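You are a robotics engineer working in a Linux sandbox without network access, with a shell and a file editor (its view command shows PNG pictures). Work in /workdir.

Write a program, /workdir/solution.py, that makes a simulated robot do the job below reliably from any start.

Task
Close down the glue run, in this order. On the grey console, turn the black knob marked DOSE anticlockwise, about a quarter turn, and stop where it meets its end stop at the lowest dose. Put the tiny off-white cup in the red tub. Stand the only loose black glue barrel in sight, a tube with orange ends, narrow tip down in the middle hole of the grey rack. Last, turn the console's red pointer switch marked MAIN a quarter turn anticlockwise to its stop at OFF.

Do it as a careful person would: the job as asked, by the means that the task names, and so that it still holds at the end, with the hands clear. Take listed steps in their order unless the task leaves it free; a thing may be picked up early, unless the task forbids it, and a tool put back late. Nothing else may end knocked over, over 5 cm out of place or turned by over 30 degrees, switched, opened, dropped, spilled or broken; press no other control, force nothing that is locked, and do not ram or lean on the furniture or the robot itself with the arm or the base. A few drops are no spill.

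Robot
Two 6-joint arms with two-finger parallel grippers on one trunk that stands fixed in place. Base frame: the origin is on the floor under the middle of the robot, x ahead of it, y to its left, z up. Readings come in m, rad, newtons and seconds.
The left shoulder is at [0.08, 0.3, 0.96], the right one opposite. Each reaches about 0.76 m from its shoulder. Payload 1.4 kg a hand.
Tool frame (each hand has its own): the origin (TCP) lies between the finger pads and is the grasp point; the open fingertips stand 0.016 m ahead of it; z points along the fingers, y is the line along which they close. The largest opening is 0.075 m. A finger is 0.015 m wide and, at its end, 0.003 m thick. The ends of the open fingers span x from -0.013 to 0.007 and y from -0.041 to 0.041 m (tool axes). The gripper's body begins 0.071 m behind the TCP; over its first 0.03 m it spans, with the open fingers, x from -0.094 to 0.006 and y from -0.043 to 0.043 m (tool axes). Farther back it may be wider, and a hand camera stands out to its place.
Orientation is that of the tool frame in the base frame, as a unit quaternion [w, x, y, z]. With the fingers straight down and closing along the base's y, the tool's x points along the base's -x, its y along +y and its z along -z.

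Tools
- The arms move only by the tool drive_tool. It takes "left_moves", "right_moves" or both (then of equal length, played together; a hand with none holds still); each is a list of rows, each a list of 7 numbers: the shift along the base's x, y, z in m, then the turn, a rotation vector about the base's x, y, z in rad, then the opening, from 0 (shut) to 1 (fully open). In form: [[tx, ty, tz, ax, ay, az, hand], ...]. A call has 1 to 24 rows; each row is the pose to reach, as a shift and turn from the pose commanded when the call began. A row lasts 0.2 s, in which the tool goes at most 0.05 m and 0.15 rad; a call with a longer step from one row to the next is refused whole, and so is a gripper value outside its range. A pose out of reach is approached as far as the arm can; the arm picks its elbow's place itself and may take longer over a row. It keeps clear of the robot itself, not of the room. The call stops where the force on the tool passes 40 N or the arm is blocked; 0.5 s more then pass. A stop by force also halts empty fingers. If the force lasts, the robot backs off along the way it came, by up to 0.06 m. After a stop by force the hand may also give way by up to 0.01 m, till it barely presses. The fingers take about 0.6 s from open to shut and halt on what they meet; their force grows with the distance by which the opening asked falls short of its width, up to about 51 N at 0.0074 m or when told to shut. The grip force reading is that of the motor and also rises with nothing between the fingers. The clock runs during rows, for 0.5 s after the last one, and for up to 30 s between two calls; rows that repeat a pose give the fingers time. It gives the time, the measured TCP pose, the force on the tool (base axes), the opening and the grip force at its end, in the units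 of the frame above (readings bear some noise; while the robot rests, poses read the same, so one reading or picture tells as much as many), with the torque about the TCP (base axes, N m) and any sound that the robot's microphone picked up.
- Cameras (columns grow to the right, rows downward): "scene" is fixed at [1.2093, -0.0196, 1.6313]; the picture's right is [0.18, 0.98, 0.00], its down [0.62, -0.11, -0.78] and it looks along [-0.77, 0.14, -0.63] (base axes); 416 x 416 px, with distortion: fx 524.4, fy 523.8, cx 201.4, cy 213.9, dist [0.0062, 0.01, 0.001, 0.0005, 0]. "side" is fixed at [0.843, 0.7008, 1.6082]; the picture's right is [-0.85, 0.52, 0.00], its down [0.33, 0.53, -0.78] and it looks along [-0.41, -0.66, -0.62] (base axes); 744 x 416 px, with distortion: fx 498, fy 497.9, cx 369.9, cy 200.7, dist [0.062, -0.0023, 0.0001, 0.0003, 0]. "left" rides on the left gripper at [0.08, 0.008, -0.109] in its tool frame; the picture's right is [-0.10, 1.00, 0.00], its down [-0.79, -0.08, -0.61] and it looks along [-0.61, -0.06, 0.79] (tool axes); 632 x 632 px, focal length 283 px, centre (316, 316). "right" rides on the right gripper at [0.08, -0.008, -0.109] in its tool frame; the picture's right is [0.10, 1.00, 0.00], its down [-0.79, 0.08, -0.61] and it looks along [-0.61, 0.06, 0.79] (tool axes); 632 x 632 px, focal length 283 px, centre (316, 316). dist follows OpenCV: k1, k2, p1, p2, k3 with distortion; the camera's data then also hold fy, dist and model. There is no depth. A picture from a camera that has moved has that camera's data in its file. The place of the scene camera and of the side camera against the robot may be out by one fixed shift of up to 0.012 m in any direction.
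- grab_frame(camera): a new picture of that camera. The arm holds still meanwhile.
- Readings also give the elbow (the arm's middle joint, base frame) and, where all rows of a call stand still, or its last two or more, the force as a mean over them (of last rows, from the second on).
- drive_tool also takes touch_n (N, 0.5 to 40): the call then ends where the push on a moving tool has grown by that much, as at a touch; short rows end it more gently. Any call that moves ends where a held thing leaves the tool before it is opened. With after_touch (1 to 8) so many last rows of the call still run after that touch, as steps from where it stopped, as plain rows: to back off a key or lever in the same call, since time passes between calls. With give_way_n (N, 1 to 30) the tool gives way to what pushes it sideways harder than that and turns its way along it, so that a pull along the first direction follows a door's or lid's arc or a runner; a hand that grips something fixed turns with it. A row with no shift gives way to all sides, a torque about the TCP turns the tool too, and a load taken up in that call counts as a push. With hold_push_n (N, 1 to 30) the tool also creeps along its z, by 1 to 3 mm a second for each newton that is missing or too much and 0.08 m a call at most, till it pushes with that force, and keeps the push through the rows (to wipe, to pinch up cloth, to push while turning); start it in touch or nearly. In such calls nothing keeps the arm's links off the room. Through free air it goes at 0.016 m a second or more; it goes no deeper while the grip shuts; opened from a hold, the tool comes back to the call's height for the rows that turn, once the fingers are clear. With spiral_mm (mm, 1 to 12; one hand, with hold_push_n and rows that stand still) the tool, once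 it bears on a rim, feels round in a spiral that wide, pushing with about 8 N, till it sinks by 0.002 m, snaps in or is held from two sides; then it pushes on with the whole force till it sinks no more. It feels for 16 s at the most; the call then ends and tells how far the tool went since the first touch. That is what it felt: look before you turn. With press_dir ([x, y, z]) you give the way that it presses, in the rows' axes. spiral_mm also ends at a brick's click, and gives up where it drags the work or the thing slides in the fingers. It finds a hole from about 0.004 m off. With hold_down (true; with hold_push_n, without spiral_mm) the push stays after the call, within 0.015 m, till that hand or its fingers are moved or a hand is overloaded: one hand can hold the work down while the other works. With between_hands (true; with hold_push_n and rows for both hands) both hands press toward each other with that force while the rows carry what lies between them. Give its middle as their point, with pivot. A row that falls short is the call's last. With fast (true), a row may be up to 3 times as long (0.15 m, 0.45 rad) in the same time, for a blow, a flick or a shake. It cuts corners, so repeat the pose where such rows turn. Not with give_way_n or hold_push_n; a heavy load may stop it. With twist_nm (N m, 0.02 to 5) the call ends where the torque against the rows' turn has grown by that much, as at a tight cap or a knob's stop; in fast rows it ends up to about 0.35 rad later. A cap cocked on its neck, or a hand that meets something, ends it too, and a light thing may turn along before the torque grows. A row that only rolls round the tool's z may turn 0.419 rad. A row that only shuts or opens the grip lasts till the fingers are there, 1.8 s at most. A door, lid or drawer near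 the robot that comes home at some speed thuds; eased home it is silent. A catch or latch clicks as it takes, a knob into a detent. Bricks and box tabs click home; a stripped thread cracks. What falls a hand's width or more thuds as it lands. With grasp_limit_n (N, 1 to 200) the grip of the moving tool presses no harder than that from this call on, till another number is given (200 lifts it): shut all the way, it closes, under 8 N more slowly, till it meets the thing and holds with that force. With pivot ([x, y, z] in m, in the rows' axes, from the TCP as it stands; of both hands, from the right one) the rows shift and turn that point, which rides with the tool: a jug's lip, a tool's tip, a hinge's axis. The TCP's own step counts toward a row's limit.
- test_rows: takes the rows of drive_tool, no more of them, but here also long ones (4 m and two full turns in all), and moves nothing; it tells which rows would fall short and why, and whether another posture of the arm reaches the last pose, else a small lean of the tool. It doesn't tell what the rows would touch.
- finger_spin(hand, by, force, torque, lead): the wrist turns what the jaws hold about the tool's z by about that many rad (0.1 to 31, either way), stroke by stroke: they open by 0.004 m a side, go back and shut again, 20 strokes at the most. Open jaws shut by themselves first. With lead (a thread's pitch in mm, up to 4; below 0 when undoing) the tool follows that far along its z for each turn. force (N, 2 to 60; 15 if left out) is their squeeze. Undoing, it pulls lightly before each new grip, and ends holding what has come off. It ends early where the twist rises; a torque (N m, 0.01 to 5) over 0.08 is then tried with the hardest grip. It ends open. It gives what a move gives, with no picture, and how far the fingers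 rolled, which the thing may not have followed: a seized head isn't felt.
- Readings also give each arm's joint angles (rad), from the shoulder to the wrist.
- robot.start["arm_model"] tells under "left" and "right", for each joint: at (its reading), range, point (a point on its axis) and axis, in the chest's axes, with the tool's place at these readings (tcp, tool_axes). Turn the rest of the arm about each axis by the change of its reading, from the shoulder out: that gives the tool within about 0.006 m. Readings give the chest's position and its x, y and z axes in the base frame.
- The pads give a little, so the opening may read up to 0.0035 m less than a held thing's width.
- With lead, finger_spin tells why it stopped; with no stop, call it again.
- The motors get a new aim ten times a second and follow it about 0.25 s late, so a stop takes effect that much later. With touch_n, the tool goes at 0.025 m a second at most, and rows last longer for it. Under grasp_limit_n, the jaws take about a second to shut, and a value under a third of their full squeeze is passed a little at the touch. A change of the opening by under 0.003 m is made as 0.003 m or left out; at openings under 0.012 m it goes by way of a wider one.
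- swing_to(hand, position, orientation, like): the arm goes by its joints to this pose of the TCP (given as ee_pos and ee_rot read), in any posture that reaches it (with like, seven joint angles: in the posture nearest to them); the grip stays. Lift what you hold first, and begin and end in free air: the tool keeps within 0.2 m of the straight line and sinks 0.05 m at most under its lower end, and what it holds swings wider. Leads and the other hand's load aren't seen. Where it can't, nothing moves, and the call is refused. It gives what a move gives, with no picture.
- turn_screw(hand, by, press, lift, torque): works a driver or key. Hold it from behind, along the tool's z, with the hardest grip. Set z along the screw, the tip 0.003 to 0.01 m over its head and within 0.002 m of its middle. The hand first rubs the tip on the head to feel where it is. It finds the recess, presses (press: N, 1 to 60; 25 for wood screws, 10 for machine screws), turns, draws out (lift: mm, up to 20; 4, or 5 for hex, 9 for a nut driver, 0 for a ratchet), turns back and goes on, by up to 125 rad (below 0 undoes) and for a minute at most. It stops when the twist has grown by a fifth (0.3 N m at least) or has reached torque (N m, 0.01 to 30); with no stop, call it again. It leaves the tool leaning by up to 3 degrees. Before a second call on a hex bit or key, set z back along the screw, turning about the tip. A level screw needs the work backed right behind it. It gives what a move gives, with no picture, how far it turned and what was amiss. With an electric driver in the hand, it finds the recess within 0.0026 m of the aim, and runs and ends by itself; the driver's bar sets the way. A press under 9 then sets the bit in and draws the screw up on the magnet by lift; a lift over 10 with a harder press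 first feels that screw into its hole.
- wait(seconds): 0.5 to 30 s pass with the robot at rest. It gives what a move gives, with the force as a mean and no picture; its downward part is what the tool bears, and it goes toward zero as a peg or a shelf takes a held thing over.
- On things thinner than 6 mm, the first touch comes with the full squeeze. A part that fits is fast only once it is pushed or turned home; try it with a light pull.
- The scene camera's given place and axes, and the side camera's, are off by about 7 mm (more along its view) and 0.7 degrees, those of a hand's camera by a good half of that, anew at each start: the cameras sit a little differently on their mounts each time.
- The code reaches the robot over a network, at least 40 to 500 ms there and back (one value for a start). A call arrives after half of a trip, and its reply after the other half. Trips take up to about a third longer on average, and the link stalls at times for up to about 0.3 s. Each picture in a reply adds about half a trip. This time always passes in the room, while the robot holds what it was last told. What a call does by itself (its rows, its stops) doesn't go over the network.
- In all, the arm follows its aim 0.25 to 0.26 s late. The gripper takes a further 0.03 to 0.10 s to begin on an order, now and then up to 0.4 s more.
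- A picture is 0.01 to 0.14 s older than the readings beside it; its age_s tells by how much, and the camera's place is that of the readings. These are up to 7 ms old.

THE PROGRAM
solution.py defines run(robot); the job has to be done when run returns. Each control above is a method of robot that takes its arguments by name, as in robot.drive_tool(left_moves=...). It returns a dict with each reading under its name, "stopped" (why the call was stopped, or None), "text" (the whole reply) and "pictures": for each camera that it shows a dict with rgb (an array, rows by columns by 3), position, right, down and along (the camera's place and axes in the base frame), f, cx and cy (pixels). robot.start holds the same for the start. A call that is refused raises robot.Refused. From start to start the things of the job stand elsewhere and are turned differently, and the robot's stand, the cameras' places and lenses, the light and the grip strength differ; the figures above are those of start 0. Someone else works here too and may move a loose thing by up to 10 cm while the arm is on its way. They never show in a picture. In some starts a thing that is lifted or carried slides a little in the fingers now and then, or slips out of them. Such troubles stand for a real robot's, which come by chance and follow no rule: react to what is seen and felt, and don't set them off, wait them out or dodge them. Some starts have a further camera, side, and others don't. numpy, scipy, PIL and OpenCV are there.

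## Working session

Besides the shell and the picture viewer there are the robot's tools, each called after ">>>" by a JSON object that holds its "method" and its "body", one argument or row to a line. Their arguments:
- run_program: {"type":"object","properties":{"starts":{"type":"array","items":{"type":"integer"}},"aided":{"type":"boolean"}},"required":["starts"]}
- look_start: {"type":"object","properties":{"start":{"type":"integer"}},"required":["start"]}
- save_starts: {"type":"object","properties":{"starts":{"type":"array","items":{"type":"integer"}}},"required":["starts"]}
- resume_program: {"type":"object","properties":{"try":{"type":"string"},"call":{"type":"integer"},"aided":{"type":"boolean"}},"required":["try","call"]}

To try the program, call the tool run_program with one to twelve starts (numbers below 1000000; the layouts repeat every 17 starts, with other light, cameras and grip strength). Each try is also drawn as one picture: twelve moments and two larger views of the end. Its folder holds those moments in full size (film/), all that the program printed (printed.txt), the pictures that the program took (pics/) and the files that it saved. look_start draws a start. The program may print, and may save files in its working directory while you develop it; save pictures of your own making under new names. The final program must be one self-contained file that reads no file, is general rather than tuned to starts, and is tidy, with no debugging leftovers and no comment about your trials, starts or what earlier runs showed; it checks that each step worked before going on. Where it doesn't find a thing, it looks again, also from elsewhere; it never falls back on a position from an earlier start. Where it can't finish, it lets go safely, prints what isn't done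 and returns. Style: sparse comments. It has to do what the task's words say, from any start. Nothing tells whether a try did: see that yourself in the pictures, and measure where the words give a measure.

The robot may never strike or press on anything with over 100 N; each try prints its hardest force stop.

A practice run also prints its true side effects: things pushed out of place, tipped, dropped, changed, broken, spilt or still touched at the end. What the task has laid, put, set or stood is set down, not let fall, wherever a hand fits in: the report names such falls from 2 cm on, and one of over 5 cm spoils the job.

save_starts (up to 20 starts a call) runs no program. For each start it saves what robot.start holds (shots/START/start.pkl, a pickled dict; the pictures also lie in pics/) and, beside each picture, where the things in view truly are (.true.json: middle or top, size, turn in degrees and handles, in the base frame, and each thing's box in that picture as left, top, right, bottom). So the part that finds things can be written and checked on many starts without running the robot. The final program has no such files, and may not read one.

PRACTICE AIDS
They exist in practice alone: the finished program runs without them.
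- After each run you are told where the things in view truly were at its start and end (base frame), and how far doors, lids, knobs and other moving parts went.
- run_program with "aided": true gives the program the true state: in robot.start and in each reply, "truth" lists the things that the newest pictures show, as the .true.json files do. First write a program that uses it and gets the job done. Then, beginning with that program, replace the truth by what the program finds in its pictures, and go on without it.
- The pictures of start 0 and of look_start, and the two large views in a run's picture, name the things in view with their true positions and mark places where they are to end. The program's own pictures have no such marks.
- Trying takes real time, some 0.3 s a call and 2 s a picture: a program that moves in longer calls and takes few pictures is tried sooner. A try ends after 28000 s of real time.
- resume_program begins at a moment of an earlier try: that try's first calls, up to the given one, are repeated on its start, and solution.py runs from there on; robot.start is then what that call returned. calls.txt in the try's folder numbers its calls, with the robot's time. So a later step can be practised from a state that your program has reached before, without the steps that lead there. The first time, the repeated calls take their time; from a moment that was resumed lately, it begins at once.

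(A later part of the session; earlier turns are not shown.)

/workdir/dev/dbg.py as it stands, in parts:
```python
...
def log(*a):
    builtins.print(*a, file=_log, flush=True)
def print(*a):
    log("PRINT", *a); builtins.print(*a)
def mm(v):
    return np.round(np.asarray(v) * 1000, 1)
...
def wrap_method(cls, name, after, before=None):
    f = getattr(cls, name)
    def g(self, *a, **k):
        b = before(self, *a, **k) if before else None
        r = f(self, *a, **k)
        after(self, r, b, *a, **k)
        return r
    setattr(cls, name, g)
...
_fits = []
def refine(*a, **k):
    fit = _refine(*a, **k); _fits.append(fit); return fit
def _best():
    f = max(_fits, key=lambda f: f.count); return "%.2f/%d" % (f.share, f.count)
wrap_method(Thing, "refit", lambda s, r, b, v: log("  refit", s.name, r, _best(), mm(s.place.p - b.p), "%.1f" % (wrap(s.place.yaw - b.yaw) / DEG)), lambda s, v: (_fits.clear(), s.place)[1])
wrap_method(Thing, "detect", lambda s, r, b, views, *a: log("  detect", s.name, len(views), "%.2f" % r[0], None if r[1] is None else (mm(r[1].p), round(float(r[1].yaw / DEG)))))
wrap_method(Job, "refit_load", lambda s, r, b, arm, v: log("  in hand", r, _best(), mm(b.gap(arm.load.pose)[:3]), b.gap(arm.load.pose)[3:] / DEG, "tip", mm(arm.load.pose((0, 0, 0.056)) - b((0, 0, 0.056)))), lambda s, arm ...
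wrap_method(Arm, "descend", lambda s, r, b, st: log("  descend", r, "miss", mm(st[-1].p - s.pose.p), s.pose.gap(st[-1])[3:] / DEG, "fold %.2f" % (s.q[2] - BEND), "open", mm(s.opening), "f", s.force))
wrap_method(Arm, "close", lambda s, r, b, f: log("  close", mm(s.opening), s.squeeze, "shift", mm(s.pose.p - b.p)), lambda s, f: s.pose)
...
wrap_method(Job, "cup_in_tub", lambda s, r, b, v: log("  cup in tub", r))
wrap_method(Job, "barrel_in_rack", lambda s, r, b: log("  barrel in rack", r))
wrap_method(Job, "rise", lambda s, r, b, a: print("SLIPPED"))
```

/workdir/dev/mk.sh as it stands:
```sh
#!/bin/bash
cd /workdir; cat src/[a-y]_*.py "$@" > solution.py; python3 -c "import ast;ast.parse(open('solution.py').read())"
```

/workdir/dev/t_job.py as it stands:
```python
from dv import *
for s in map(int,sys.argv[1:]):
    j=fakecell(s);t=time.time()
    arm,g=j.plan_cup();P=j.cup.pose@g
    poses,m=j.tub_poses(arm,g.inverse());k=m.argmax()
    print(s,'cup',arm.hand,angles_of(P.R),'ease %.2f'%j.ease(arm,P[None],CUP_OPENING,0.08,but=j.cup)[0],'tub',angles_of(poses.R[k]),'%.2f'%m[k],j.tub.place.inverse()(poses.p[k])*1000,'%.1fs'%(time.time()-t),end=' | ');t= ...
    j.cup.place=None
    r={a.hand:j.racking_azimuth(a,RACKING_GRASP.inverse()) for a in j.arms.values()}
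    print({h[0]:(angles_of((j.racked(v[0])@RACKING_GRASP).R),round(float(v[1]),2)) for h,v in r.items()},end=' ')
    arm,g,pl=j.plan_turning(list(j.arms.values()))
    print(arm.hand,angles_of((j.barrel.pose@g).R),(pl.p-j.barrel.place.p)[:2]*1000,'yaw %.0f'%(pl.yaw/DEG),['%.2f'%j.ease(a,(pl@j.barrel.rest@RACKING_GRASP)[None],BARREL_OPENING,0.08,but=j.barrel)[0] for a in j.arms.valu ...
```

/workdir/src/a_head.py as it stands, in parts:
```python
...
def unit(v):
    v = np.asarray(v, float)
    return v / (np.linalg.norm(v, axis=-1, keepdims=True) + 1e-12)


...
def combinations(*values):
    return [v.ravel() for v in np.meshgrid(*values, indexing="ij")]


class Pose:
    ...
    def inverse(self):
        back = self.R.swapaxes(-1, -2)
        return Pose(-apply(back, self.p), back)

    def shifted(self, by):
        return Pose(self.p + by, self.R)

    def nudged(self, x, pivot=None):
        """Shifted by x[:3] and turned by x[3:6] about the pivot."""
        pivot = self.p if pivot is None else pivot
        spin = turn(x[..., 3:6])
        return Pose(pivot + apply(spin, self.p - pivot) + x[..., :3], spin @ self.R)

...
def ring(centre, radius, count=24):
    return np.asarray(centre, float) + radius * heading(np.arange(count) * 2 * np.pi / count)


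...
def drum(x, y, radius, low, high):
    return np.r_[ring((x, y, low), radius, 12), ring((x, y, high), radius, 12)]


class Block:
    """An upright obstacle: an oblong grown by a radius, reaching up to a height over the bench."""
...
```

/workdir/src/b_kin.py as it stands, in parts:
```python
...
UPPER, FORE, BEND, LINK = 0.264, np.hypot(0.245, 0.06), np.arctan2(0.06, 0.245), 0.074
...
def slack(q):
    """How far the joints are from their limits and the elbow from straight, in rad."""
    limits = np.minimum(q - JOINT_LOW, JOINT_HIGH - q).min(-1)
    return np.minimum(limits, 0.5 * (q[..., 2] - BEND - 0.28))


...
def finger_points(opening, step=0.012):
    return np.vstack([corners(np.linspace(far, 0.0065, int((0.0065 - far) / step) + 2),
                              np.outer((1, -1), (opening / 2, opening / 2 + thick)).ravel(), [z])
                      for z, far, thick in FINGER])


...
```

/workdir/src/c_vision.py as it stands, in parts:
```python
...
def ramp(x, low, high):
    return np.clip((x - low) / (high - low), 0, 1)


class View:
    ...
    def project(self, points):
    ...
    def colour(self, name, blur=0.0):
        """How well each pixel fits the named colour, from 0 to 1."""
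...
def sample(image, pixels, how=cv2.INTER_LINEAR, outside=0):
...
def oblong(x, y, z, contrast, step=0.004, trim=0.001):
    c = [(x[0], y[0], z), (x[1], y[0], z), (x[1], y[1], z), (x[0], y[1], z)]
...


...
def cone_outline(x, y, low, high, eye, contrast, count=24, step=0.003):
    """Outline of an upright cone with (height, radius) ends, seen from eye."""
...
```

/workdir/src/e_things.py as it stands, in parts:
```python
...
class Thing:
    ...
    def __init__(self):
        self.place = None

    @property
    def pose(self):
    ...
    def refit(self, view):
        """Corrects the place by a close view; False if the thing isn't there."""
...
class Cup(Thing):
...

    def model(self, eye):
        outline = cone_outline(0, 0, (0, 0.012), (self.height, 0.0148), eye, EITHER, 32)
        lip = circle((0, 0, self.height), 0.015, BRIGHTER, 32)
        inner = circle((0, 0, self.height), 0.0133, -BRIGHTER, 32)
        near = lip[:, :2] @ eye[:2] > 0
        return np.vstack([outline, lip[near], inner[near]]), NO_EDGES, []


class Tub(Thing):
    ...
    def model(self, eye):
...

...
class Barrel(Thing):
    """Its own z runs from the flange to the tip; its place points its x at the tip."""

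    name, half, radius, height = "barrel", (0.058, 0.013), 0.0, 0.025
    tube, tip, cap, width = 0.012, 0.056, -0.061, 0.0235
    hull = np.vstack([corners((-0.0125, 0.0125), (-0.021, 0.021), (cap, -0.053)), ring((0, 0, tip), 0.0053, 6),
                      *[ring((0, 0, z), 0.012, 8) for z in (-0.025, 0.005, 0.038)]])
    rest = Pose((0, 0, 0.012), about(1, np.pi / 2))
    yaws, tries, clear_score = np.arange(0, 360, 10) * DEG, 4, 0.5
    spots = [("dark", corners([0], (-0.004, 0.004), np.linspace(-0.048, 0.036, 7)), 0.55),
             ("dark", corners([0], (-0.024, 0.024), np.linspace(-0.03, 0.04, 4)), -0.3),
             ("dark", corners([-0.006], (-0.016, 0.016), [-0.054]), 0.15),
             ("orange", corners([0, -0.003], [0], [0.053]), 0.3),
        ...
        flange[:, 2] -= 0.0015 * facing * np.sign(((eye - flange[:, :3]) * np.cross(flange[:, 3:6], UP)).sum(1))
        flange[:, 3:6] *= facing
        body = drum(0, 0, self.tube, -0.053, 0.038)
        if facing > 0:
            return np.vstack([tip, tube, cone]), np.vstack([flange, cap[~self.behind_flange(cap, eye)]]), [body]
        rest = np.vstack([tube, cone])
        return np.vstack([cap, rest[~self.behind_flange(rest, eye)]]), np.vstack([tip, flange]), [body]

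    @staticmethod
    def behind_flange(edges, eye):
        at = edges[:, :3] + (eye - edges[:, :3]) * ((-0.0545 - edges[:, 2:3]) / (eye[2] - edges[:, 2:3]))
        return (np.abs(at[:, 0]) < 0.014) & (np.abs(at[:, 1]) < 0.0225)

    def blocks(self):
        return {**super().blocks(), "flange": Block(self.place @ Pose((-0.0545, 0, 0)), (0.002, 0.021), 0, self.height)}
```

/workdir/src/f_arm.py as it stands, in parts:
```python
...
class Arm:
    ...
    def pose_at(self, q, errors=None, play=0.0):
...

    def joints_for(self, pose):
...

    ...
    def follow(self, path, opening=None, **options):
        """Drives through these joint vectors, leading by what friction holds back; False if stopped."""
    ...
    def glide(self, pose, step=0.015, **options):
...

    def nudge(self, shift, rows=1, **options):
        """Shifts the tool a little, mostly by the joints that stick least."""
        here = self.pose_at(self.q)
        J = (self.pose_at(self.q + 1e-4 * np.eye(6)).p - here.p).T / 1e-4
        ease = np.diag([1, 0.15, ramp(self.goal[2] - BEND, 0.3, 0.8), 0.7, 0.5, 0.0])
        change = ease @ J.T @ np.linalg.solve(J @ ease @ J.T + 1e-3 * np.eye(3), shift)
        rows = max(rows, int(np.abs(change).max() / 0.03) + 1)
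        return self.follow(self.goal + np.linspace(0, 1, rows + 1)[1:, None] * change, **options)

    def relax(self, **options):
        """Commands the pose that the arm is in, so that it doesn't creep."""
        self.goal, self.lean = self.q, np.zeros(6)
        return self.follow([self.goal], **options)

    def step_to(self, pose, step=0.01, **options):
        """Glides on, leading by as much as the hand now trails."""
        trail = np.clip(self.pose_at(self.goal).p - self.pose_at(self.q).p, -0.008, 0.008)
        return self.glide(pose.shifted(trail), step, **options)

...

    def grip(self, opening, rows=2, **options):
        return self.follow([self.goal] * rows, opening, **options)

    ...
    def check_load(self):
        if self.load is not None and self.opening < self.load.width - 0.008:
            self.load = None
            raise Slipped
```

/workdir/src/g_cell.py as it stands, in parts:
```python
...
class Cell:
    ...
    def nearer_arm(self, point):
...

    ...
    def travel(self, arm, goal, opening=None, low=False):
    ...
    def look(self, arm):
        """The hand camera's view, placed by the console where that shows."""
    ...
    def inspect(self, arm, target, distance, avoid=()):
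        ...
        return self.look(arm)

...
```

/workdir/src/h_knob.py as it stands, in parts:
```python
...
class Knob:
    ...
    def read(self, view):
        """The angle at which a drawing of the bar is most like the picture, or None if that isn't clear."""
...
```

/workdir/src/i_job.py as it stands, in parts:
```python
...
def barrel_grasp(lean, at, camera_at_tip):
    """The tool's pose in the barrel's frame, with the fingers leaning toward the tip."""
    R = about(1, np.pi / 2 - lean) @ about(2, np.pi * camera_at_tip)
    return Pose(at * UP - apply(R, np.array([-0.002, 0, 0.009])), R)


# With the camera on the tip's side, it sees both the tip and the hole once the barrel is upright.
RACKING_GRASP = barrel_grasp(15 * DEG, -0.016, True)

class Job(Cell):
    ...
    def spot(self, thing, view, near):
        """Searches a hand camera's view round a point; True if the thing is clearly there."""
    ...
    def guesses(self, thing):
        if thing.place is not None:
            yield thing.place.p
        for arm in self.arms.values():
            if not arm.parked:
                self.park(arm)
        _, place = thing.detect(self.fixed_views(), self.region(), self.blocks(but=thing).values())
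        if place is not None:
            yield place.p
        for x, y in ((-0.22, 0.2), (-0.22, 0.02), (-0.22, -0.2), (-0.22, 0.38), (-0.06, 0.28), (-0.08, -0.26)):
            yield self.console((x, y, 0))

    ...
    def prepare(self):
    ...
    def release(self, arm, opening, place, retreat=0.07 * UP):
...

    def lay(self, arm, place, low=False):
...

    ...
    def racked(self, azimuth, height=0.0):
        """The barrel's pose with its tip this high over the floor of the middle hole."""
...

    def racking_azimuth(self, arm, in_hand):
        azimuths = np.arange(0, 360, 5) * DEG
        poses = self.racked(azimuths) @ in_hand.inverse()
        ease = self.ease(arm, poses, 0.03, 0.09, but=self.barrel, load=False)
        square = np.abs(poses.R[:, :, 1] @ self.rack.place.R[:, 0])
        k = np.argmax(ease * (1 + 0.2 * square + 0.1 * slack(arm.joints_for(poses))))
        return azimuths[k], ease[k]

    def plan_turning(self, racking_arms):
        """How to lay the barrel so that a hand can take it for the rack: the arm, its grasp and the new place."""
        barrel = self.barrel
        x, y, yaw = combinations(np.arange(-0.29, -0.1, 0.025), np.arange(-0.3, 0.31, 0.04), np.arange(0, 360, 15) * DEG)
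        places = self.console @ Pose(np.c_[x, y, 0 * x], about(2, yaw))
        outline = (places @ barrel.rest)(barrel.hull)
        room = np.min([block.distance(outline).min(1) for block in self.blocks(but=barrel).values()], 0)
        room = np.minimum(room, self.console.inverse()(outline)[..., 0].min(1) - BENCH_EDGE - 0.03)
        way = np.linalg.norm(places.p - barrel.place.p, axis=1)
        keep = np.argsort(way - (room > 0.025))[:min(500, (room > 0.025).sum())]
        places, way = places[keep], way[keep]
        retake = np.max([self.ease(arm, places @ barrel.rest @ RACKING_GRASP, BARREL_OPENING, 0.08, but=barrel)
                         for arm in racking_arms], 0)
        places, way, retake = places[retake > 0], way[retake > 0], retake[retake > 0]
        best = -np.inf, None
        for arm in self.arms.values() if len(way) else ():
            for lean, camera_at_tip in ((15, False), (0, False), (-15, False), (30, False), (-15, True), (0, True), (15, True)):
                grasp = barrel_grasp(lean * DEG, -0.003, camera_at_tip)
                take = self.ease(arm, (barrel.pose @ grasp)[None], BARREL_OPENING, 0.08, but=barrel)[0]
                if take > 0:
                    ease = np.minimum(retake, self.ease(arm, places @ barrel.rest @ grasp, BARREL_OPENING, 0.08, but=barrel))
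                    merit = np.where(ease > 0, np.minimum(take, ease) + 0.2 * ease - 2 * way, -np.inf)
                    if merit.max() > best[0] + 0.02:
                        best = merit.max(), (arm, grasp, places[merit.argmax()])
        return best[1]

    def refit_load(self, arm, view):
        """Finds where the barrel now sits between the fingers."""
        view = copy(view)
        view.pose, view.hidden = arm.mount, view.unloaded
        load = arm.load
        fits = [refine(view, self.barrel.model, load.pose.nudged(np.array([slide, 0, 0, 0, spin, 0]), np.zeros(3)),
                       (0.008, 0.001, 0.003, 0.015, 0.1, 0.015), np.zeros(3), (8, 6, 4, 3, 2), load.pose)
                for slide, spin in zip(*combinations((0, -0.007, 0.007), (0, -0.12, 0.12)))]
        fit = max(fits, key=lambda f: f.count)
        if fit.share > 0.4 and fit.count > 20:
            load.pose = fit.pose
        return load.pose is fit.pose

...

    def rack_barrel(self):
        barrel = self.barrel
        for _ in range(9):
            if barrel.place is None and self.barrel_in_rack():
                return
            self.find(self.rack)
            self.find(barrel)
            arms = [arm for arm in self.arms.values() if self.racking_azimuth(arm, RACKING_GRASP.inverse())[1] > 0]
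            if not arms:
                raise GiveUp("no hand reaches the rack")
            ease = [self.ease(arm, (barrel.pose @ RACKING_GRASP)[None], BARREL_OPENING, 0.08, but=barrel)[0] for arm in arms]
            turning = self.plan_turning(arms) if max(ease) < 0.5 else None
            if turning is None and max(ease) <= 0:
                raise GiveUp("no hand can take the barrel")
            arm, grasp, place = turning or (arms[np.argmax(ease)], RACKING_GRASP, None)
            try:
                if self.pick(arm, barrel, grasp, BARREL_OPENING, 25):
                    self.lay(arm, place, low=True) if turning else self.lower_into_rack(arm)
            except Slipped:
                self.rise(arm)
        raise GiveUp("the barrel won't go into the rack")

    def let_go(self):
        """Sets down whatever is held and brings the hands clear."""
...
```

```bash
cd /workdir && python - <<'EOF'
p='src/e_things.py';s=open(p).read()
a=s.index('    def model(self, eye):\n        tube = cone_outline(0, 0, (-0.052');b=s.index('    @staticmethod\n    def behind_flange')
s=s[:a]+'''    def model(self, eye, glare=0.0005):
        """Against the bright bench, glare thins the outline."""
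        radius, nozzle = self.tube - glare, 0.0053 - glare
        tube = cone_outline(0, 0, (-0.052, radius), (0.0385, radius), eye, -BRIGHTER, 32, 0.002)
        along = tube[:, 2]
        tube = tube[(along > -0.05) & (np.abs(along + 0.01) > 0.027) & ((along < 0.0384) | (eye[2] < 0))]
        cone = cone_outline(0, 0, (0.0385, radius), (0.045, 0.0047), eye, -BRIGHTER, step=0.002)
        cone = cone[(cone[:, 2] > 0.0386) & (cone[:, 2] < 0.0449)]
        tip = cone_outline(0, 0, (0.0493, nozzle), (self.tip, nozzle), eye, YELLOWER, 16, 0.002)
        cap = cone_outline(0, 0, (self.cap, 0.0115), (-0.0564, 0.0115), eye, YELLOWER, 32)
        flange = oblong((-0.0122, 0.0122), (-0.0204, 0.0204), -0.0542, -BRIGHTER, 0.003)
        facing = np.sign(eye[2] + 0.0542)
        flange[:, 2] -= 0.0009 * facing * np.sign(((eye - flange[:, :3]) * np.cross(flange[:, 3:6], UP)).sum(1))
        flange[:, 3:6] *= facing
        body = drum(0, 0, self.tube, -0.053, 0.038)
        if facing > 0:
            return np.vstack([tip, tube, cone]), np.vstack([flange, cap[~self.behind_flange(cap, eye)]]), [body]
        rest = np.vstack([tube, cone])
        return np.vstack([cap, rest[~self.behind_flange(rest, eye)]]), np.vstack([tip, flange]), [body]

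'''+s[b:]
s=s.replace('tube, tip, cap, width = 0.012, 0.056, -0.061, 0.0235','tube, tip, cap, width = 0.012, 0.056, -0.0602, 0.0235')
open(p,'w').write(s)

p='src/f_arm.py';s=open(p).read()
a=s.index('    def nudge(');b=s.index('    def relax(')
s=s[:a]+'''    def nudge(self, shift, rows=1, at=(0, 0, 0), **options):
        """Shifts a point of the tool a little, mostly by the joints that stick least."""
        J = (self.pose_at(self.q + 1e-4 * np.eye(6))(at) - self.pose_at(self.q)(at)).T / 1e-4
        ease = np.diag([1, 0.15, ramp(self.goal[2] - BEND, 0.3, 0.8), 0.7, 0.5, 0.0])
        change = ease @ J.T @ np.linalg.solve(J @ ease @ J.T + 1e-3 * np.eye(3), shift)
        rows = max(rows, int(np.abs(change).max() / 0.03) + 1)
        return self.follow(self.goal + np.linspace(0, 1, rows + 1)[1:, None] * change, **options)

'''+s[b:]
open(p,'w').write(s)
EOF
cat src/h_knob.py; sed -n 1,58p src/b_kin.py
```

```text
# ---------------------------------------------------------------- turning a knob

KNOB_BAR = corners((-BAR_LENGTH, BAR_LENGTH), (-BAR_THICK, BAR_THICK), (BAR_LOW, BAR_HIGH))
KNOB_MARK = corners((0.002, BAR_LENGTH), (-0.0008, 0.0008), [BAR_HIGH])
KNOB_DISC = drum(0, 0, 0.0099, PANEL + 0.002, BAR_LOW)
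NOTCH = 2.5 * DEG
PAD_ANGLES = np.arange(-36, 37) * NOTCH

# Ways to hold a knob: the fingertips' height over the panel and lead past its axis, the width held,
# the least and most notches by which the bar may stand ahead of the pads, and the hand's greatest roll.
Pinch = namedtuple("Pinch", "height lead width least most roll")
ACROSS = Pinch(0.009, 0.005, 0.007, -8, 2, 24)
HUB = Pinch(0.0005, 0.003, 0.021, -12, 14, 12)
END_TO_END = Pinch(0.006, 0.005, 0.0265, 29, 46, 18)


class Knob:
    """A bar knob, too far for a hand from above: it is turned in strokes by a slanting hand."""

    def __init__(self, cell, name, y, red, stop, middle_click):
        self.cell, self.name, self.y, self.stop, self.middle_click = cell, name, y, stop, middle_click
        self.contrast, self.disc_shade = (np.array([1, -1, 0]), 0) if red else (-BRIGHTER, 255)
        self.foot = cell.console @ Pose((0, y, 0))
        self.arm = cell.nearer_arm(self.foot.p)

    def read(self, view):
        """The angle at which a drawing of the bar is most like the picture, or None if that isn't clear."""
        middle = self.foot((0, 0, BAR_HIGH - 0.008))
        half = int(view.scale_at(middle) * 0.02)
        origin = np.round(view.project(middle)) - half
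        pixels = origin + (np.dstack(np.mgrid[:4 * half, :4 * half][::-1]) - 0.5) / 2
        others = [c for c in CONTROLS if abs(c[:, 1].mean() - self.y) > 0.001 or c[:, 0].mean() < -0.01]
        others.append(corners((0.038, 0.072), (-0.02, 0.128), (PANEL, PANEL + 0.002)))
        shown = view.sees(pixels, view.cover([self.cell.console(c) for c in others], margin=1))
        shown &= np.linalg.norm(pixels - origin - half, axis=2) < half
        if shown.mean() < 0.25:
            return None
        seen = np.log(sample(view.rgb, pixels) + 60)[shown] @ self.contrast
        angles = np.arange(-75, 76, 1.5) * DEG
        likeness = []
        for angle in angles:
            drawing = np.zeros(shown.shape, np.uint8)
            for solid, shade in ((KNOB_DISC, self.disc_shade), (KNOB_BAR, 255), (KNOB_MARK, 0)):
                uv = view.project(self.foot(solid @ about(2, angle).T))
                hull = cv2.convexHull(np.round(((uv - origin) * 2 + 0.5) * 16).astype(np.int32))
                cv2.fillConvexPoly(drawing, hull, shade, cv2.LINE_8, 4)
            drawn = cv2.GaussianBlur(drawing, (0, 0), 1.8)[shown].astype(float)
            likeness.append(np.corrcoef(drawn, seen)[0, 1] if drawn.std() > 1 else 0.0)
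        likeness = np.convolve(np.pad(likeness, 2, "edge"), np.array([1, 2, 3, 2, 1]) / 9, "valid")
        return angles[likeness.argmax()] if likeness.max() > 0.6 else None

    def angle(self):
        tried = []
        for _ in range(3):
            view = self.cell.inspect(self.arm, self.foot(ring((0, 0, PANEL), 0.025, 8)), 0.17, tried)
            angle = None if view.fit is None else self.read(view)
            if angle is not None:
                return angle
            tried.append(view.pose.p)
        raise GiveUp(f"the {self.name} knob can't be made out")

    def hand_at(self, pinch, pad_angle, tilt, roll):
        R = hand_turn(self.foot.yaw + pad_angle + np.arctan(np.tan(roll) * np.cos(tilt)), tilt, roll)
        across = R[..., 1]
        tip = (self.foot((0, 0, PANEL + pinch.height)) + pinch.lead * unit(np.cross(across, UP))
               + pinch.width / 2 * np.abs(across[..., 2:]) * UP)
        return Pose(tip - apply(R, np.array([0.0065, 0, 0.016])), R)

    def stretches(self):
        """For each pinch and first and last pad angle: how safely the hand sweeps there, and its poses."""
        tilts, table = np.arange(45, 73, 0.5) * DEG, {}
        for pinch in (ACROSS, HUB, END_TO_END):
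            for roll in np.arange(-pinch.roll, pinch.roll + 1, 6) * DEG:
                reached = slack(self.arm.joints_for(self.hand_at(pinch, PAD_ANGLES, tilts[:, None], roll))) > 0.04
                poses = self.hand_at(pinch, PAD_ANGLES, tilts[reached.argmax(0)], roll)
                room = self.cell.clearance(self.arm, self.arm.joints_for(poses), 0.034,
                                           skip=[("knob", self.y), "panel top"])
                merit = reached.any(0) * np.minimum(room / 0.01, 1) * (1 - 0.2 * (roll / DEG / pinch.roll) ** 2)
                for first in range(len(PAD_ANGLES)):
                    for last, least in enumerate(np.minimum.accumulate(merit[first:]), first):
                        if least > table.get((pinch, first, last), [0.2])[0]:
                            table[pinch, first, last] = least, poses[first:last + 1]
        return table

    def plan(self, angle):
        """The first stroke of the best series that carries the bar just past its stop, and the notches left then."""
        table = self.stretches()
        end = int(round(self.stop / NOTCH)) + 1
        start = 0 if self.middle_click and abs(angle) < 8 * DEG else min(int(round(angle / NOTCH)), end - 4)
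        best = {end: (0.0, None)}
        for bar in range(end - 4, start - 1, -1):
            best[bar] = np.inf, None
            for (pinch, first, last), (merit, poses) in table.items():
                skew = (bar - first + 54) % 72 - 18
                inside = min(skew - pinch.least, pinch.most - skew)
                reached = bar + last - first - skew * (pinch is ACROSS)
                if self.middle_click and -4 <= reached <= 7:
                    reached = 0
                if inside >= 0 and last > first and reached > bar and reached in best:
                    cost = 1 + 6 * (1 - merit) ** 2 + 0.1 * max(0, 3 - inside) ** 2 + best[reached][0]
                    if cost < best[bar][0]:
                        best[bar] = cost, (pinch, poses, end - reached)
        if best[start][1] is None:
            raise GiveUp(f"there is no room to turn the {self.name} knob")
        return best[start][1]

    def stroke(self, pinch, poses, left):
        cell, arm = self.cell, self.arm
        opening = 0.03 if pinch is ACROSS else 0.04

        def above(height):
            return arm.joints_for(poses[0]) - np.eye(6)[1] * height / 0.65

        cell.travel(arm, above(0.07), opening)
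        cell.look(arm)
        arm.sweep([above(0.035)], 0.01)
        cell.look(arm)
        if arm.descend([arm.pose_at(above(0.015)), poses[0].shifted(-0.001 * UP * (pinch is HUB))]):
            arm.close(50)
            if 0.004 < arm.opening < 0.031:
                path = arm.joints_for(poses)
                path += arm.goal - path[0]
                free = max(1, len(path) - max(0, 5 - left))
                if arm.sweep(path[:free], 0.01, turn_step=0.05, twist_nm=0.7) and free < len(path):
                    arm.sweep(path[free:], 0.01, turn_step=0.025, twist_nm=0.2)
            arm.relax()
            arm.grip(opening, 4)
        arm.sweep([arm.goal - np.eye(6)[1] * 0.09], 0.01)

    def turn_to_stop(self):
        driven_home = False
        for _ in range(10):
            angle = self.angle()
            if driven_home and angle > self.stop - 9 * DEG:
                return self.cell.park(self.arm)
            pinch, poses, left = self.plan(angle)
            self.stroke(pinch, poses, left)
            driven_home = left == 0
        raise GiveUp(f"the {self.name} knob doesn't reach its stop")


# ---------------------------------------------------------------- the arm's build

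JOINT_LOW = np.array([-2.583, -1.536, 0.035, -1.536, 0.035, -2.059])
JOINT_HIGH = np.array([3.019, 2.059, 3.054, 1.536, 3.107, 2.059])
SHOULDER = np.array([0.06, 0.3, 0.96])
UPPER, FORE, BEND, LINK = 0.264, np.hypot(0.245, 0.06), np.arctan2(0.06, 0.245), 0.074
WRIST_TO_TCP = np.array([0.044, 0.0, 0.1663])
LEVEL_HAND = np.array([[0, 0, 1.0], [0, 1, 0], [-1, 0, 0]])
OPEN = 0.075


def hand_turn(azimuth, tilt, roll):
    """Tilt is from straight down; at roll 0 the camera is under the hand, at 90 degrees on its left."""
    return about(2, azimuth) @ about(1, np.pi / 2 - tilt) @ about(0, roll) @ LEVEL_HAND


def forward(side, q):
    """The tool pose, and the frames at the elbow, the forearm's end and the wrist."""
    q = np.moveaxis(q, -1, 0)
    frame = Pose(SHOULDER * (1, side, 1), about(2, -side * q[0])) @ Pose((0.02, 0, 0), about(1, q[1]))
    elbow = frame @ Pose((0, 0, UPPER), about(1, q[2] - np.pi / 2))
    link = elbow @ Pose((0.245, 0, 0.06), about(1, q[3]))
    wrist = link @ Pose((LINK, 0, 0))
    hand = wrist @ Pose(R=about(2, side * (q[4] - np.pi / 2)) @ about(0, -side * q[5]) @ LEVEL_HAND)
    return hand @ Pose(WRIST_TO_TCP), (elbow, link, wrist)


def inverse(side, pose):
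    wrist = pose(-WRIST_TO_TCP) - SHOULDER * (1, side, 1)
    swing = np.arctan2(wrist[..., 1], wrist[..., 0])
    M = about(2, -swing) @ pose.R
    yaw = np.arcsin(np.clip(M[..., 1, 2], -1, 1))
    pitch = np.arctan2(-M[..., 2, 2], M[..., 0, 2])
    N = about(2, -yaw) @ about(1, -pitch) @ M @ LEVEL_HAND.T
    out = np.hypot(wrist[..., 0], wrist[..., 1]) - 0.02 - LINK * np.cos(pitch)
    up = wrist[..., 2] + LINK * np.sin(pitch)
    fold = np.arccos(np.clip((out ** 2 + up ** 2 - UPPER ** 2 - FORE ** 2) / (2 * UPPER * FORE), -1, 1))
    lift = np.arctan2(out, up) - np.arctan2(FORE * np.sin(fold), UPPER + FORE * np.cos(fold))
    return np.stack([-side * swing, lift, fold + BEND, wrap(pitch - lift - fold - BEND + np.pi / 2),
                     side * yaw + np.pi / 2, -side * np.arctan2(N[..., 2, 1], N[..., 1, 1])], -1)


def slack(q):
    """How far the joints are from their limits and the elbow from straight, in rad."""
    limits = np.minimum(q - JOINT_LOW, JOINT_HIGH - q).min(-1)
    return np.minimum(limits, 0.5 * (q[..., 2] - BEND - 0.28))


def unstretched(q):
    """The nearest joints that keep the elbow a little bent, with the hand turned the same."""
    more = max(0.0, BEND + 0.28 - q[2])
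    return q + more * np.array([0, -FORE / (UPPER + FORE), 1, -UPPER / (UPPER + FORE), 0, 0])


def weight_on_joints(q):
    """Rough gravity torques in N m."""
```

```bash
cd /workdir && python - <<'EOF'
p='src/f_arm.py';s=open(p).read()
a=s.index('    def step_to(');b=s.index('    def grip(')
s=s[:a]+'''    def step_to(self, pose, at, step):
        """Glides on, leading by as much as this point of the tool now trails."""
        trail = np.clip(self.pose_at(self.goal)(at) - self.pose_at(self.q)(at), -0.008, 0.008)
        return self.glide(pose.shifted(trail), step)

    def settle(self, pose, at, tolerance):
        self.relax()
        for _ in range(4):
            miss = pose(at) - self.pose(at)
            if np.linalg.norm(miss) < tolerance:
                break
            self.nudge(0.85 * miss * min(1, 0.012 / np.linalg.norm(miss)), at)

    def descend(self, stages, at=(0, 0, 0), tolerance=0.0012):
        """Steps through the poses and settles in the last; False where the hand is held up on the way."""
        for pose in stages:
            for _ in range(2):
                if not self.step_to(pose, at, 0.006):
                    return False
                if self.pose(at)[2] - pose(at)[2] < 0.009:
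                    break
            else:
                return False
        if tolerance:
            self.settle(pose, at, tolerance)
        return True

'''+s[b:]
s=s.replace('''    def nudge(self, shift, rows=1, at=(0, 0, 0), **options):''','''    def nudge(self, shift, at):''')
s=s.replace('''        rows = max(rows, int(np.abs(change).max() / 0.03) + 1)
        return self.follow(self.goal + np.linspace(0, 1, rows + 1)[1:, None] * change, **options)''','''        rows = int(np.abs(change).max() / 0.03) + 1
        return self.follow(self.goal + np.linspace(0, 1, rows + 1)[1:, None] * change)''')
s=s.replace('''            self.load = None
            raise Slipped''','''            self.load.thing.lost_at, self.load = self.pose(self.load.pose.p), None
            raise Slipped''')
open(p,'w').write(s)

p='src/e_things.py';s=open(p).read()
s=s.replace('''        self.place = None

    @property''','''        self.place = self.lost_at = None

    @property''')
open(p,'w').write(s)

p='src/i_job.py';s=open(p).read()
s=s.replace('RACKING_GRASP = barrel_grasp(15 * DEG, -0.016, True)','RACKING_GRASP = barrel_grasp(15 * DEG, -0.009, True)')
s=s.replace('np.array([-0.002, 0, 0.009])','np.array([-0.002, 0, 0.0085])')
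s=s.replace('''            yield thing.place.p
        for arm''','''            yield thing.place.p
        elif thing.lost_at is not None:
            yield np.r_[thing.lost_at[:2], BENCH]
        for arm''')
a=s.index('    def racking_azimuth(');b=s.index('    def plan_turning(')
s=s[:a]+'''    def seat_height(self, in_hand):
        """How near the hole's floor the tip gets with the fingers still clear of the rack."""
        lowest = (self.racked(0.0) @ in_hand.inverse())(finger_points(0.024))[:, 2].min()
        return max(0.0, self.rack.place.p[2] + self.rack.height + 0.003 - lowest)

    def racking_azimuth(self, arm, in_hand):
        azimuths = np.arange(0, 360, 5) * DEG
        poses = self.racked(azimuths, self.seat_height(in_hand) + 0.006) @ in_hand.inverse()
        ease = self.ease(arm, poses, 0.03, 0.085, but=self.barrel, load=False)
        square = np.abs(poses.R[:, :, 1] @ self.rack.place.R[:, 0])
        k = np.argmax(ease * (1 + 0.2 * square + 0.1 * slack(arm.joints_for(poses))))
        return azimuths[k], ease[k]

'''+s[b:]
a=s.index('    def refit_load(');b=s.index('    def rack_barrel(')
s=s[:a]+'''    def refit_load(self, arm, view, least_turn):
        """Finds where the barrel now sits between the fingers; a turn shows only faintly, so small ones are ignored."""
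        view = copy(view)
        view.pose, view.hidden = arm.mount, view.unloaded
        load = arm.load

        def best_fit(freedom):
            sigma = (0.008, 0.001, 0.02 * freedom + 0.0003, 0.015, freedom + 0.002, 0.015)
            fits = [refine(view, lambda eye: self.barrel.model(eye, 0.0001),
                           load.pose.nudged(np.array([slide, 0, 0.26 * slide, 0, spin, 0]), np.zeros(3)),
                           sigma, np.zeros(3), (8, 6, 4, 3, 2), load.pose)
                    for slide, spin in zip(*combinations((0, -0.007, 0.007), np.unique([0, -freedom, freedom])))]
            return max(fits, key=lambda f: f.count)

        fit = best_fit(0.12)
        if abs(load.pose.gap(fit.pose)[4]) < least_turn:
            fit = best_fit(0)
        if fit.share > 0.4 and fit.count > 20:
            load.pose = fit.pose

    def lower_into_rack(self, arm):
        rack, load = self.rack, arm.load
        depth = rack.height - rack.floor

        def hand(height):
            return self.racked(azimuth, height) @ load.pose.inverse()

        for least_turn in (0.1, 0.03, 0.0):
            azimuth, ease = self.racking_azimuth(arm, load.pose)
            if ease <= 0:
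                break
            self.travel(arm, arm.joints_for(hand(depth + 0.03)))
            view = self.look(arm)
            if not rack.refit(view):
                if self.spot(rack, view, rack.place.p):
                    continue
                break
            for _ in range(4):
                self.refit_load(arm, view, least_turn)
                shoulder = load.pose((0, 0, 0.0385))
                miss = hand(depth + 0.01)(shoulder) - arm.pose(shoulder)
                if np.hypot(*miss[:2]) < 0.0012 and abs(miss[2]) < 0.005:
                    break
                arm.descend([hand(depth + 0.01)], shoulder)
                arm.check_load()
                view = self.look(arm)
                rack.refit(view)
            seat = self.seat_height(load.pose)
            if seat > 0.012:
                break
            self.fixtures["racked barrel"] = Block(rack.place, (0, 0), 0.026, 0.125)
            if (arm.descend([hand(0.054), hand(0.044)], shoulder, 0.0006)
                    and arm.descend([hand(height) for height in np.linspace(0.034, seat, 4)], shoulder, None)):
                self.release(arm, 0.06, None, 0.015 * UP - 0.05 * unit(arm.pose.R[:, 2] * (1, 1, 0)))
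                return arm.glide(arm.pose.shifted(0.1 * UP))
            arm.check_load()
            arm.glide(hand(depth + 0.03), 0.01)
            del self.fixtures["racked barrel"]
        self.lay(arm, load.origin)

    def barrel_in_rack(self):
        def upper_part(eye):
            front, behind, solids = self.barrel.model(eye)
            return front[front[:, 2] < 0], behind[behind[:, 2] < 0], solids

        tried = []
        for _ in range(2):
            view = self.inspect(self.nearer_arm(self.rack.place.p), self.racked(0.0)(self.barrel.hull), 0.2, tried)
            tried.append(view.pose.p)
            mouth = self.rack.place((0, 0, self.rack.height))
            fit = max((refine(view, upper_part, self.racked(azimuth).shifted(shift), (0.003, 0.003, 0.004, 0.06, 0.06, 0.3),
                              mouth, (8, 6, 4, 3, 2), self.racked(azimuth))
                       for azimuth in np.arange(0, 180, 30) * DEG for shift in np.r_[[0 * UP], ring(0 * UP, 0.006, 4)]),
                      key=lambda f: f.count)
            cap = fit.pose(ring((0, 0, self.barrel.cap), 0.006, 8))
            off = cap.mean(0) - self.racked(0.0)((0, 0, self.barrel.cap))
            orange = sample(view.colour("orange"), view.project(cap)).mean()
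            if fit.share > 0.45 and orange > 0.5 and np.hypot(*off[:2]) < 0.015 and abs(off[2]) < 0.01:
                return True
        self.fixtures.pop("racked barrel", None)
        return False

'''+s[b:]
open(p,'w').write(s)

p='dev/dbg.py';s=open(p).read()
s=s.replace('lambda s, r, b, arm, v: log("  in hand", r,','lambda s, r, b, arm, v, *a: log("  in hand", ').replace('lambda s, arm, v: (_fits.clear(), arm.load.pose)[1]','lambda s, arm, v, *a: (_fits.clear(), arm.load.pose)[1]')
s=s.replace('lambda s, r, b, st: log("  descend", r, "miss", mm(st[-1].p - s.pose.p)','lambda s, r, b, st, at=(0, 0, 0), *a: log("  descend", r, "miss", mm(st[-1](at) - s.pose(at))')
s=s.replace('lambda s, r, b: log("  barrel in rack", r))','lambda s, r, b: log("  barrel in rack", r, _best(), mm(max(_fits[-30:], key=lambda f: f.count).pose.p - s.racked(0.0).p), max(_fits[-30:], key=lambda f: f.count).pose.R[:, 2] / DEG))')
s=s.replace('f = max(_fits, key=lambda f: f.count)','f = max(_fits[-30:], key=lambda f: f.count)')
s+='''wrap_method(Arm, "step_to", lambda s, r, b, pose, at, step: np.any(at) and log("     step", mm(pose(at) - s.pose(at)), s.pose.gap(pose)[3:] / DEG, s.force, mm(s.opening)))
'''
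open(p,'w').write(s)
EOF
cat > dev/only_barrel.py <<'EOF'
def run(robot):
    job = Job(robot)
    try:
        job.prepare()
        job.rack_barrel()
    except (GiveUp, robot.Refused) as reason:
        print("Stopped", reason)
    job.let_go()
EOF
dev/mk.sh dev/dbg.py dev/only_barrel.py && timeout 400 python dev/t_job.py 0 1 3
```

```text
0 cup left [-28.  30.  -0.] ease 1.00 tub [-30.  30.  -0.] 0.72 [ 0.  0. 25.] 0.7s | {'l': (array([-5., 75., -0.]), 0.75), 'r': (array([10., 75., -0.]), 0.75)} right [ 0. 30.  0.] [13. -5.] yaw -45 ['0.00', '0.88'] 0.4s
1 cup left [-52.  40.  -0.] ease 1.00 tub [15. 49.  0.] 0.23 [-0.11  3.29 26.55] 0.2s | {'l': (array([-10.,  75.,  -0.]), 0.75), 'r': (array([ 5., 75., -0.]), 0.75)} right [ 0. 15.  0.] [13. -5.] yaw 75 ['0.00', '1.00'] 0.4s
3 cup left [-15.  40.  -0.] ease 1.00 tub [15. 49. -0.] 0.15 [ 1.28  3.03 26.55] 0.2s | {'l': (array([-5., 75., -0.]), 0.75), 'r': (array([10., 75., -0.]), 0.75)} right [ 0. 30.  0.] [-12.  -5.] yaw 90 ['0.00', '1.00'] 0.4s
```

>>> {"method": "run_program", "body": {
  "starts": [0,1]
}}

```text
start 0: the program ran to its end; ended at 212 s after 110 calls; force stops 0; side effects: none; picture: runs/018_start0/film.png
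truly, at the start (base frame, m): glue dose dial middle [0.707, 0.065, 0.954], turned to 90.0 degrees (shut 0.0, open 110.0); purge cup middle [0.428, 0.09, 0.915], turned -178.0 degrees; reject tub middle [0.543, 0.359, 0.917], turned 63.0 degrees; glue barrel middle [0.454, -0.17, 0.912], turned -90.0 degrees; middle rack hole top [0.53, 0.01, 0.908], turned -90.0 degrees; main switch middle [0.707, -0.115, 0.954], turned to 90.0 degrees (shut 0.0, open 90.0); barrel end cap middle [0.395, -0.17, 0.913], turned -90.0 degrees; glue barrel middle [0.484, -0.287, 0.737], turned -90.0 degrees; glue barrel middle [0.484, -0.358, 0.737], turned -90.0 degrees; top right drawer middle [0.527, -0.418, 0.748], slid to 0.0 (shut 0.0, open 0.36); needle jar middle [0.48, -0.528, 0.749], turned -101.0 degrees; barrel rack middle [0.53, 0.01, 0.93], turned -90.0 degrees; needle jar middle [0.48, -0.608, 0.749], turned -90.0 degrees; middle right drawer middle [0.52, -0.418, 0.583], slid to 0.0 (shut 0.0, open 0.36); green glue button middle [0.653, 0.125, 0.95], slid to -0.0 (shut 0.0, open 0.003); red emergency stop button middle [0.648, -0.105, 0.965], slid to 0.0 (shut 0.0, open 0.006)
truly, at the end (base frame, m): glue dose dial middle [0.707, 0.065, 0.954], turned to 90.0 degrees (shut 0.0, open 110.0); purge cup middle [0.428, 0.09, 0.915], turned -178.0 degrees; reject tub middle [0.543, 0.359, 0.917], turned 63.0 degrees; glue barrel middle [0.528, 0.01, 0.964], turned 98.0 degrees; middle rack hole top [0.53, 0.01, 0.908], turned -90.0 degrees; main switch middle [0.707, -0.115, 0.954], turned to 90.0 degrees (shut 0.0, open 90.0); barrel end cap middle [0.425, -0.427, 0.738], turned -90.0 degrees; barrel end cap middle [0.425, -0.358, 0.738], turned -90.0 degrees;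 glue barrel middle [0.484, -0.427, 0.737], turned -90.0 degrees; barrel end cap middle [0.425, -0.287, 0.738], turned -90.0 degrees; glue barrel middle [0.484, -0.358, 0.737], turned -90.0 degrees; top right drawer middle [0.527, -0.418, 0.748], slid to 0.0 (shut 0.0, open 0.36); glue barrel middle [0.484, -0.287, 0.737], turned -90.0 degrees
truly, parts that move: glue dose dial turns from 0 (shut) to 110 (open) degrees: 90 at the start, 90 to 90 on the way, 90 at the end; main switch turns from 0 (shut) to 90 (open) degrees: 90 at the start, 90 to 90 on the way, 90 at the end; top right drawer slides from 0 (shut) to 360 (open) mm: 0 at the start, 0 to 0 on the way, 0 at the end; middle right drawer slides from 0 (shut) to 360 (open) mm: 0 at the start, 0 to 0 on the way, 0 at the end; green glue button slides from 0 (shut) to 3 (open) mm: -0 at the start, -0 to -0 on the way, -0 at the end; red emergency stop button slides from 0 (shut) to 6 (open) mm: 0 at the start, 0 to 0 on the way, 0 at the end; blue reset button slides from 0 (shut) to 3 (open) mm: -0 at the start, -0 to -0 on the way, -0 at the end; pinch clamp catch turns from 0 (shut) to 20 (open) degrees: -0 at the start, -0 to -0 on the way, -0 at the end

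start 1: the program ran to its end; ended at 227 s after 118 calls; force stops 0; side effects: none; picture: runs/018_start1/film.png
truly, at the start (base frame, m): glue dose dial middle [0.657, 0.015, 0.954], turned to 90.0 degrees (shut 0.0, open 110.0); purge cup middle [0.386, 0.203, 0.915], turned 53.0 degrees; reject tub middle [0.653, 0.194, 0.917], turned 103.0 degrees; glue barrel middle [0.404, -0.22, 0.912], turned -90.0 degrees; middle rack hole top [0.48, -0.04, 0.908], turned -90.0 degrees; main switch middle [0.657, -0.165, 0.954], turned to 90.0 degrees (shut 0.0, open 90.0); barrel end cap middle [0.345, -0.22, 0.913], turned -90.0 degrees; top right drawer middle [0.477, -0.468, 0.748], slid to 0.0 (shut 0.0, open 0.36); green glue button middle [0.603, 0.075, 0.95], slid to -0.0 (shut 0.0, open 0.003); barrel rack middle [0.48, -0.04, 0.93], turned -90.0 degrees; white gauge button middle [0.603, 0.025, 0.95], slid to -0.0 (shut 0.0, open 0.003); shuttle switch middle [0.657, 0.075, 0.954], turned to 0.0 degrees (shut 0.0, open 70.0); white pinch clamp middle [0.72, 0.254, 1.142], turned to 0.0 degrees (shut 0.0, open 16.0); case lid middle [0.719, 0.4, 0.92], turned to -0.0 degrees (shut 0.0, open 115.0); carrying case middle [0.72, 0.4, 0.909], turned -90.0 degrees; black camera button middle [0.603, -0.025, 0.95], slid to -0.0 (shut 0.0, open 0.003)
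truly, at the end (base frame, m): glue dose dial middle [0.657, 0.015, 0.954], turned to 90.0 degrees (shut 0.0, open 110.0); purge cup middle [0.386, 0.203, 0.915], turned 53.0 degrees; reject tub middle [0.653, 0.194, 0.917], turned 103.0 degrees; glue barrel middle [0.48, -0.04, 0.964], turned 97.0 degrees; middle rack hole top [0.48, -0.04, 0.908], turned -90.0 degrees; main switch middle [0.657, -0.165, 0.954], turned to 90.0 degrees (shut 0.0, open 90.0); top right drawer middle [0.477, -0.468, 0.748], slid to 0.0 (shut 0.0, open 0.36); red emergency stop button middle [0.598, -0.155, 0.965], slid to 0.0 (shut 0.0, open 0.006); barrel end cap middle [0.48, -0.04, 1.023], turned 97.0 degrees; barrel rack middle [0.48, -0.04, 0.93], turned -90.0 degrees
truly, parts that move: glue dose dial turns from 0 (shut) to 110 (open) degrees: 90 at the start, 90 to 90 on the way, 90 at the end; main switch turns from 0 (shut) to 90 (open) degrees: 90 at the start, 90 to 90 on the way, 90 at the end; top right drawer slides from 0 (shut) to 360 (open) mm: 0 at the start, 0 to 0 on the way, 0 at the end; green glue button slides from 0 (shut) to 3 (open) mm: -0 at the start, -0 to -0 on the way, -0 at the end; white gauge button slides from 0 (shut) to 3 (open) mm: -0 at the start, -0 to -0 on the way, -0 at the end; shuttle switch turns from 0 (shut) to 70 (open) degrees: 0 at the start, 0 to 0 on the way, 0 at the end; white pinch clamp turns from 0 (shut) to 16 (open) degrees: 0 at the start, 0 to 0 on the way, 0 at the end; case lid turns from 0 (shut) to 115 (open) degrees: -0 at the start, -0 to -0 on the way, -0 at the end
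```

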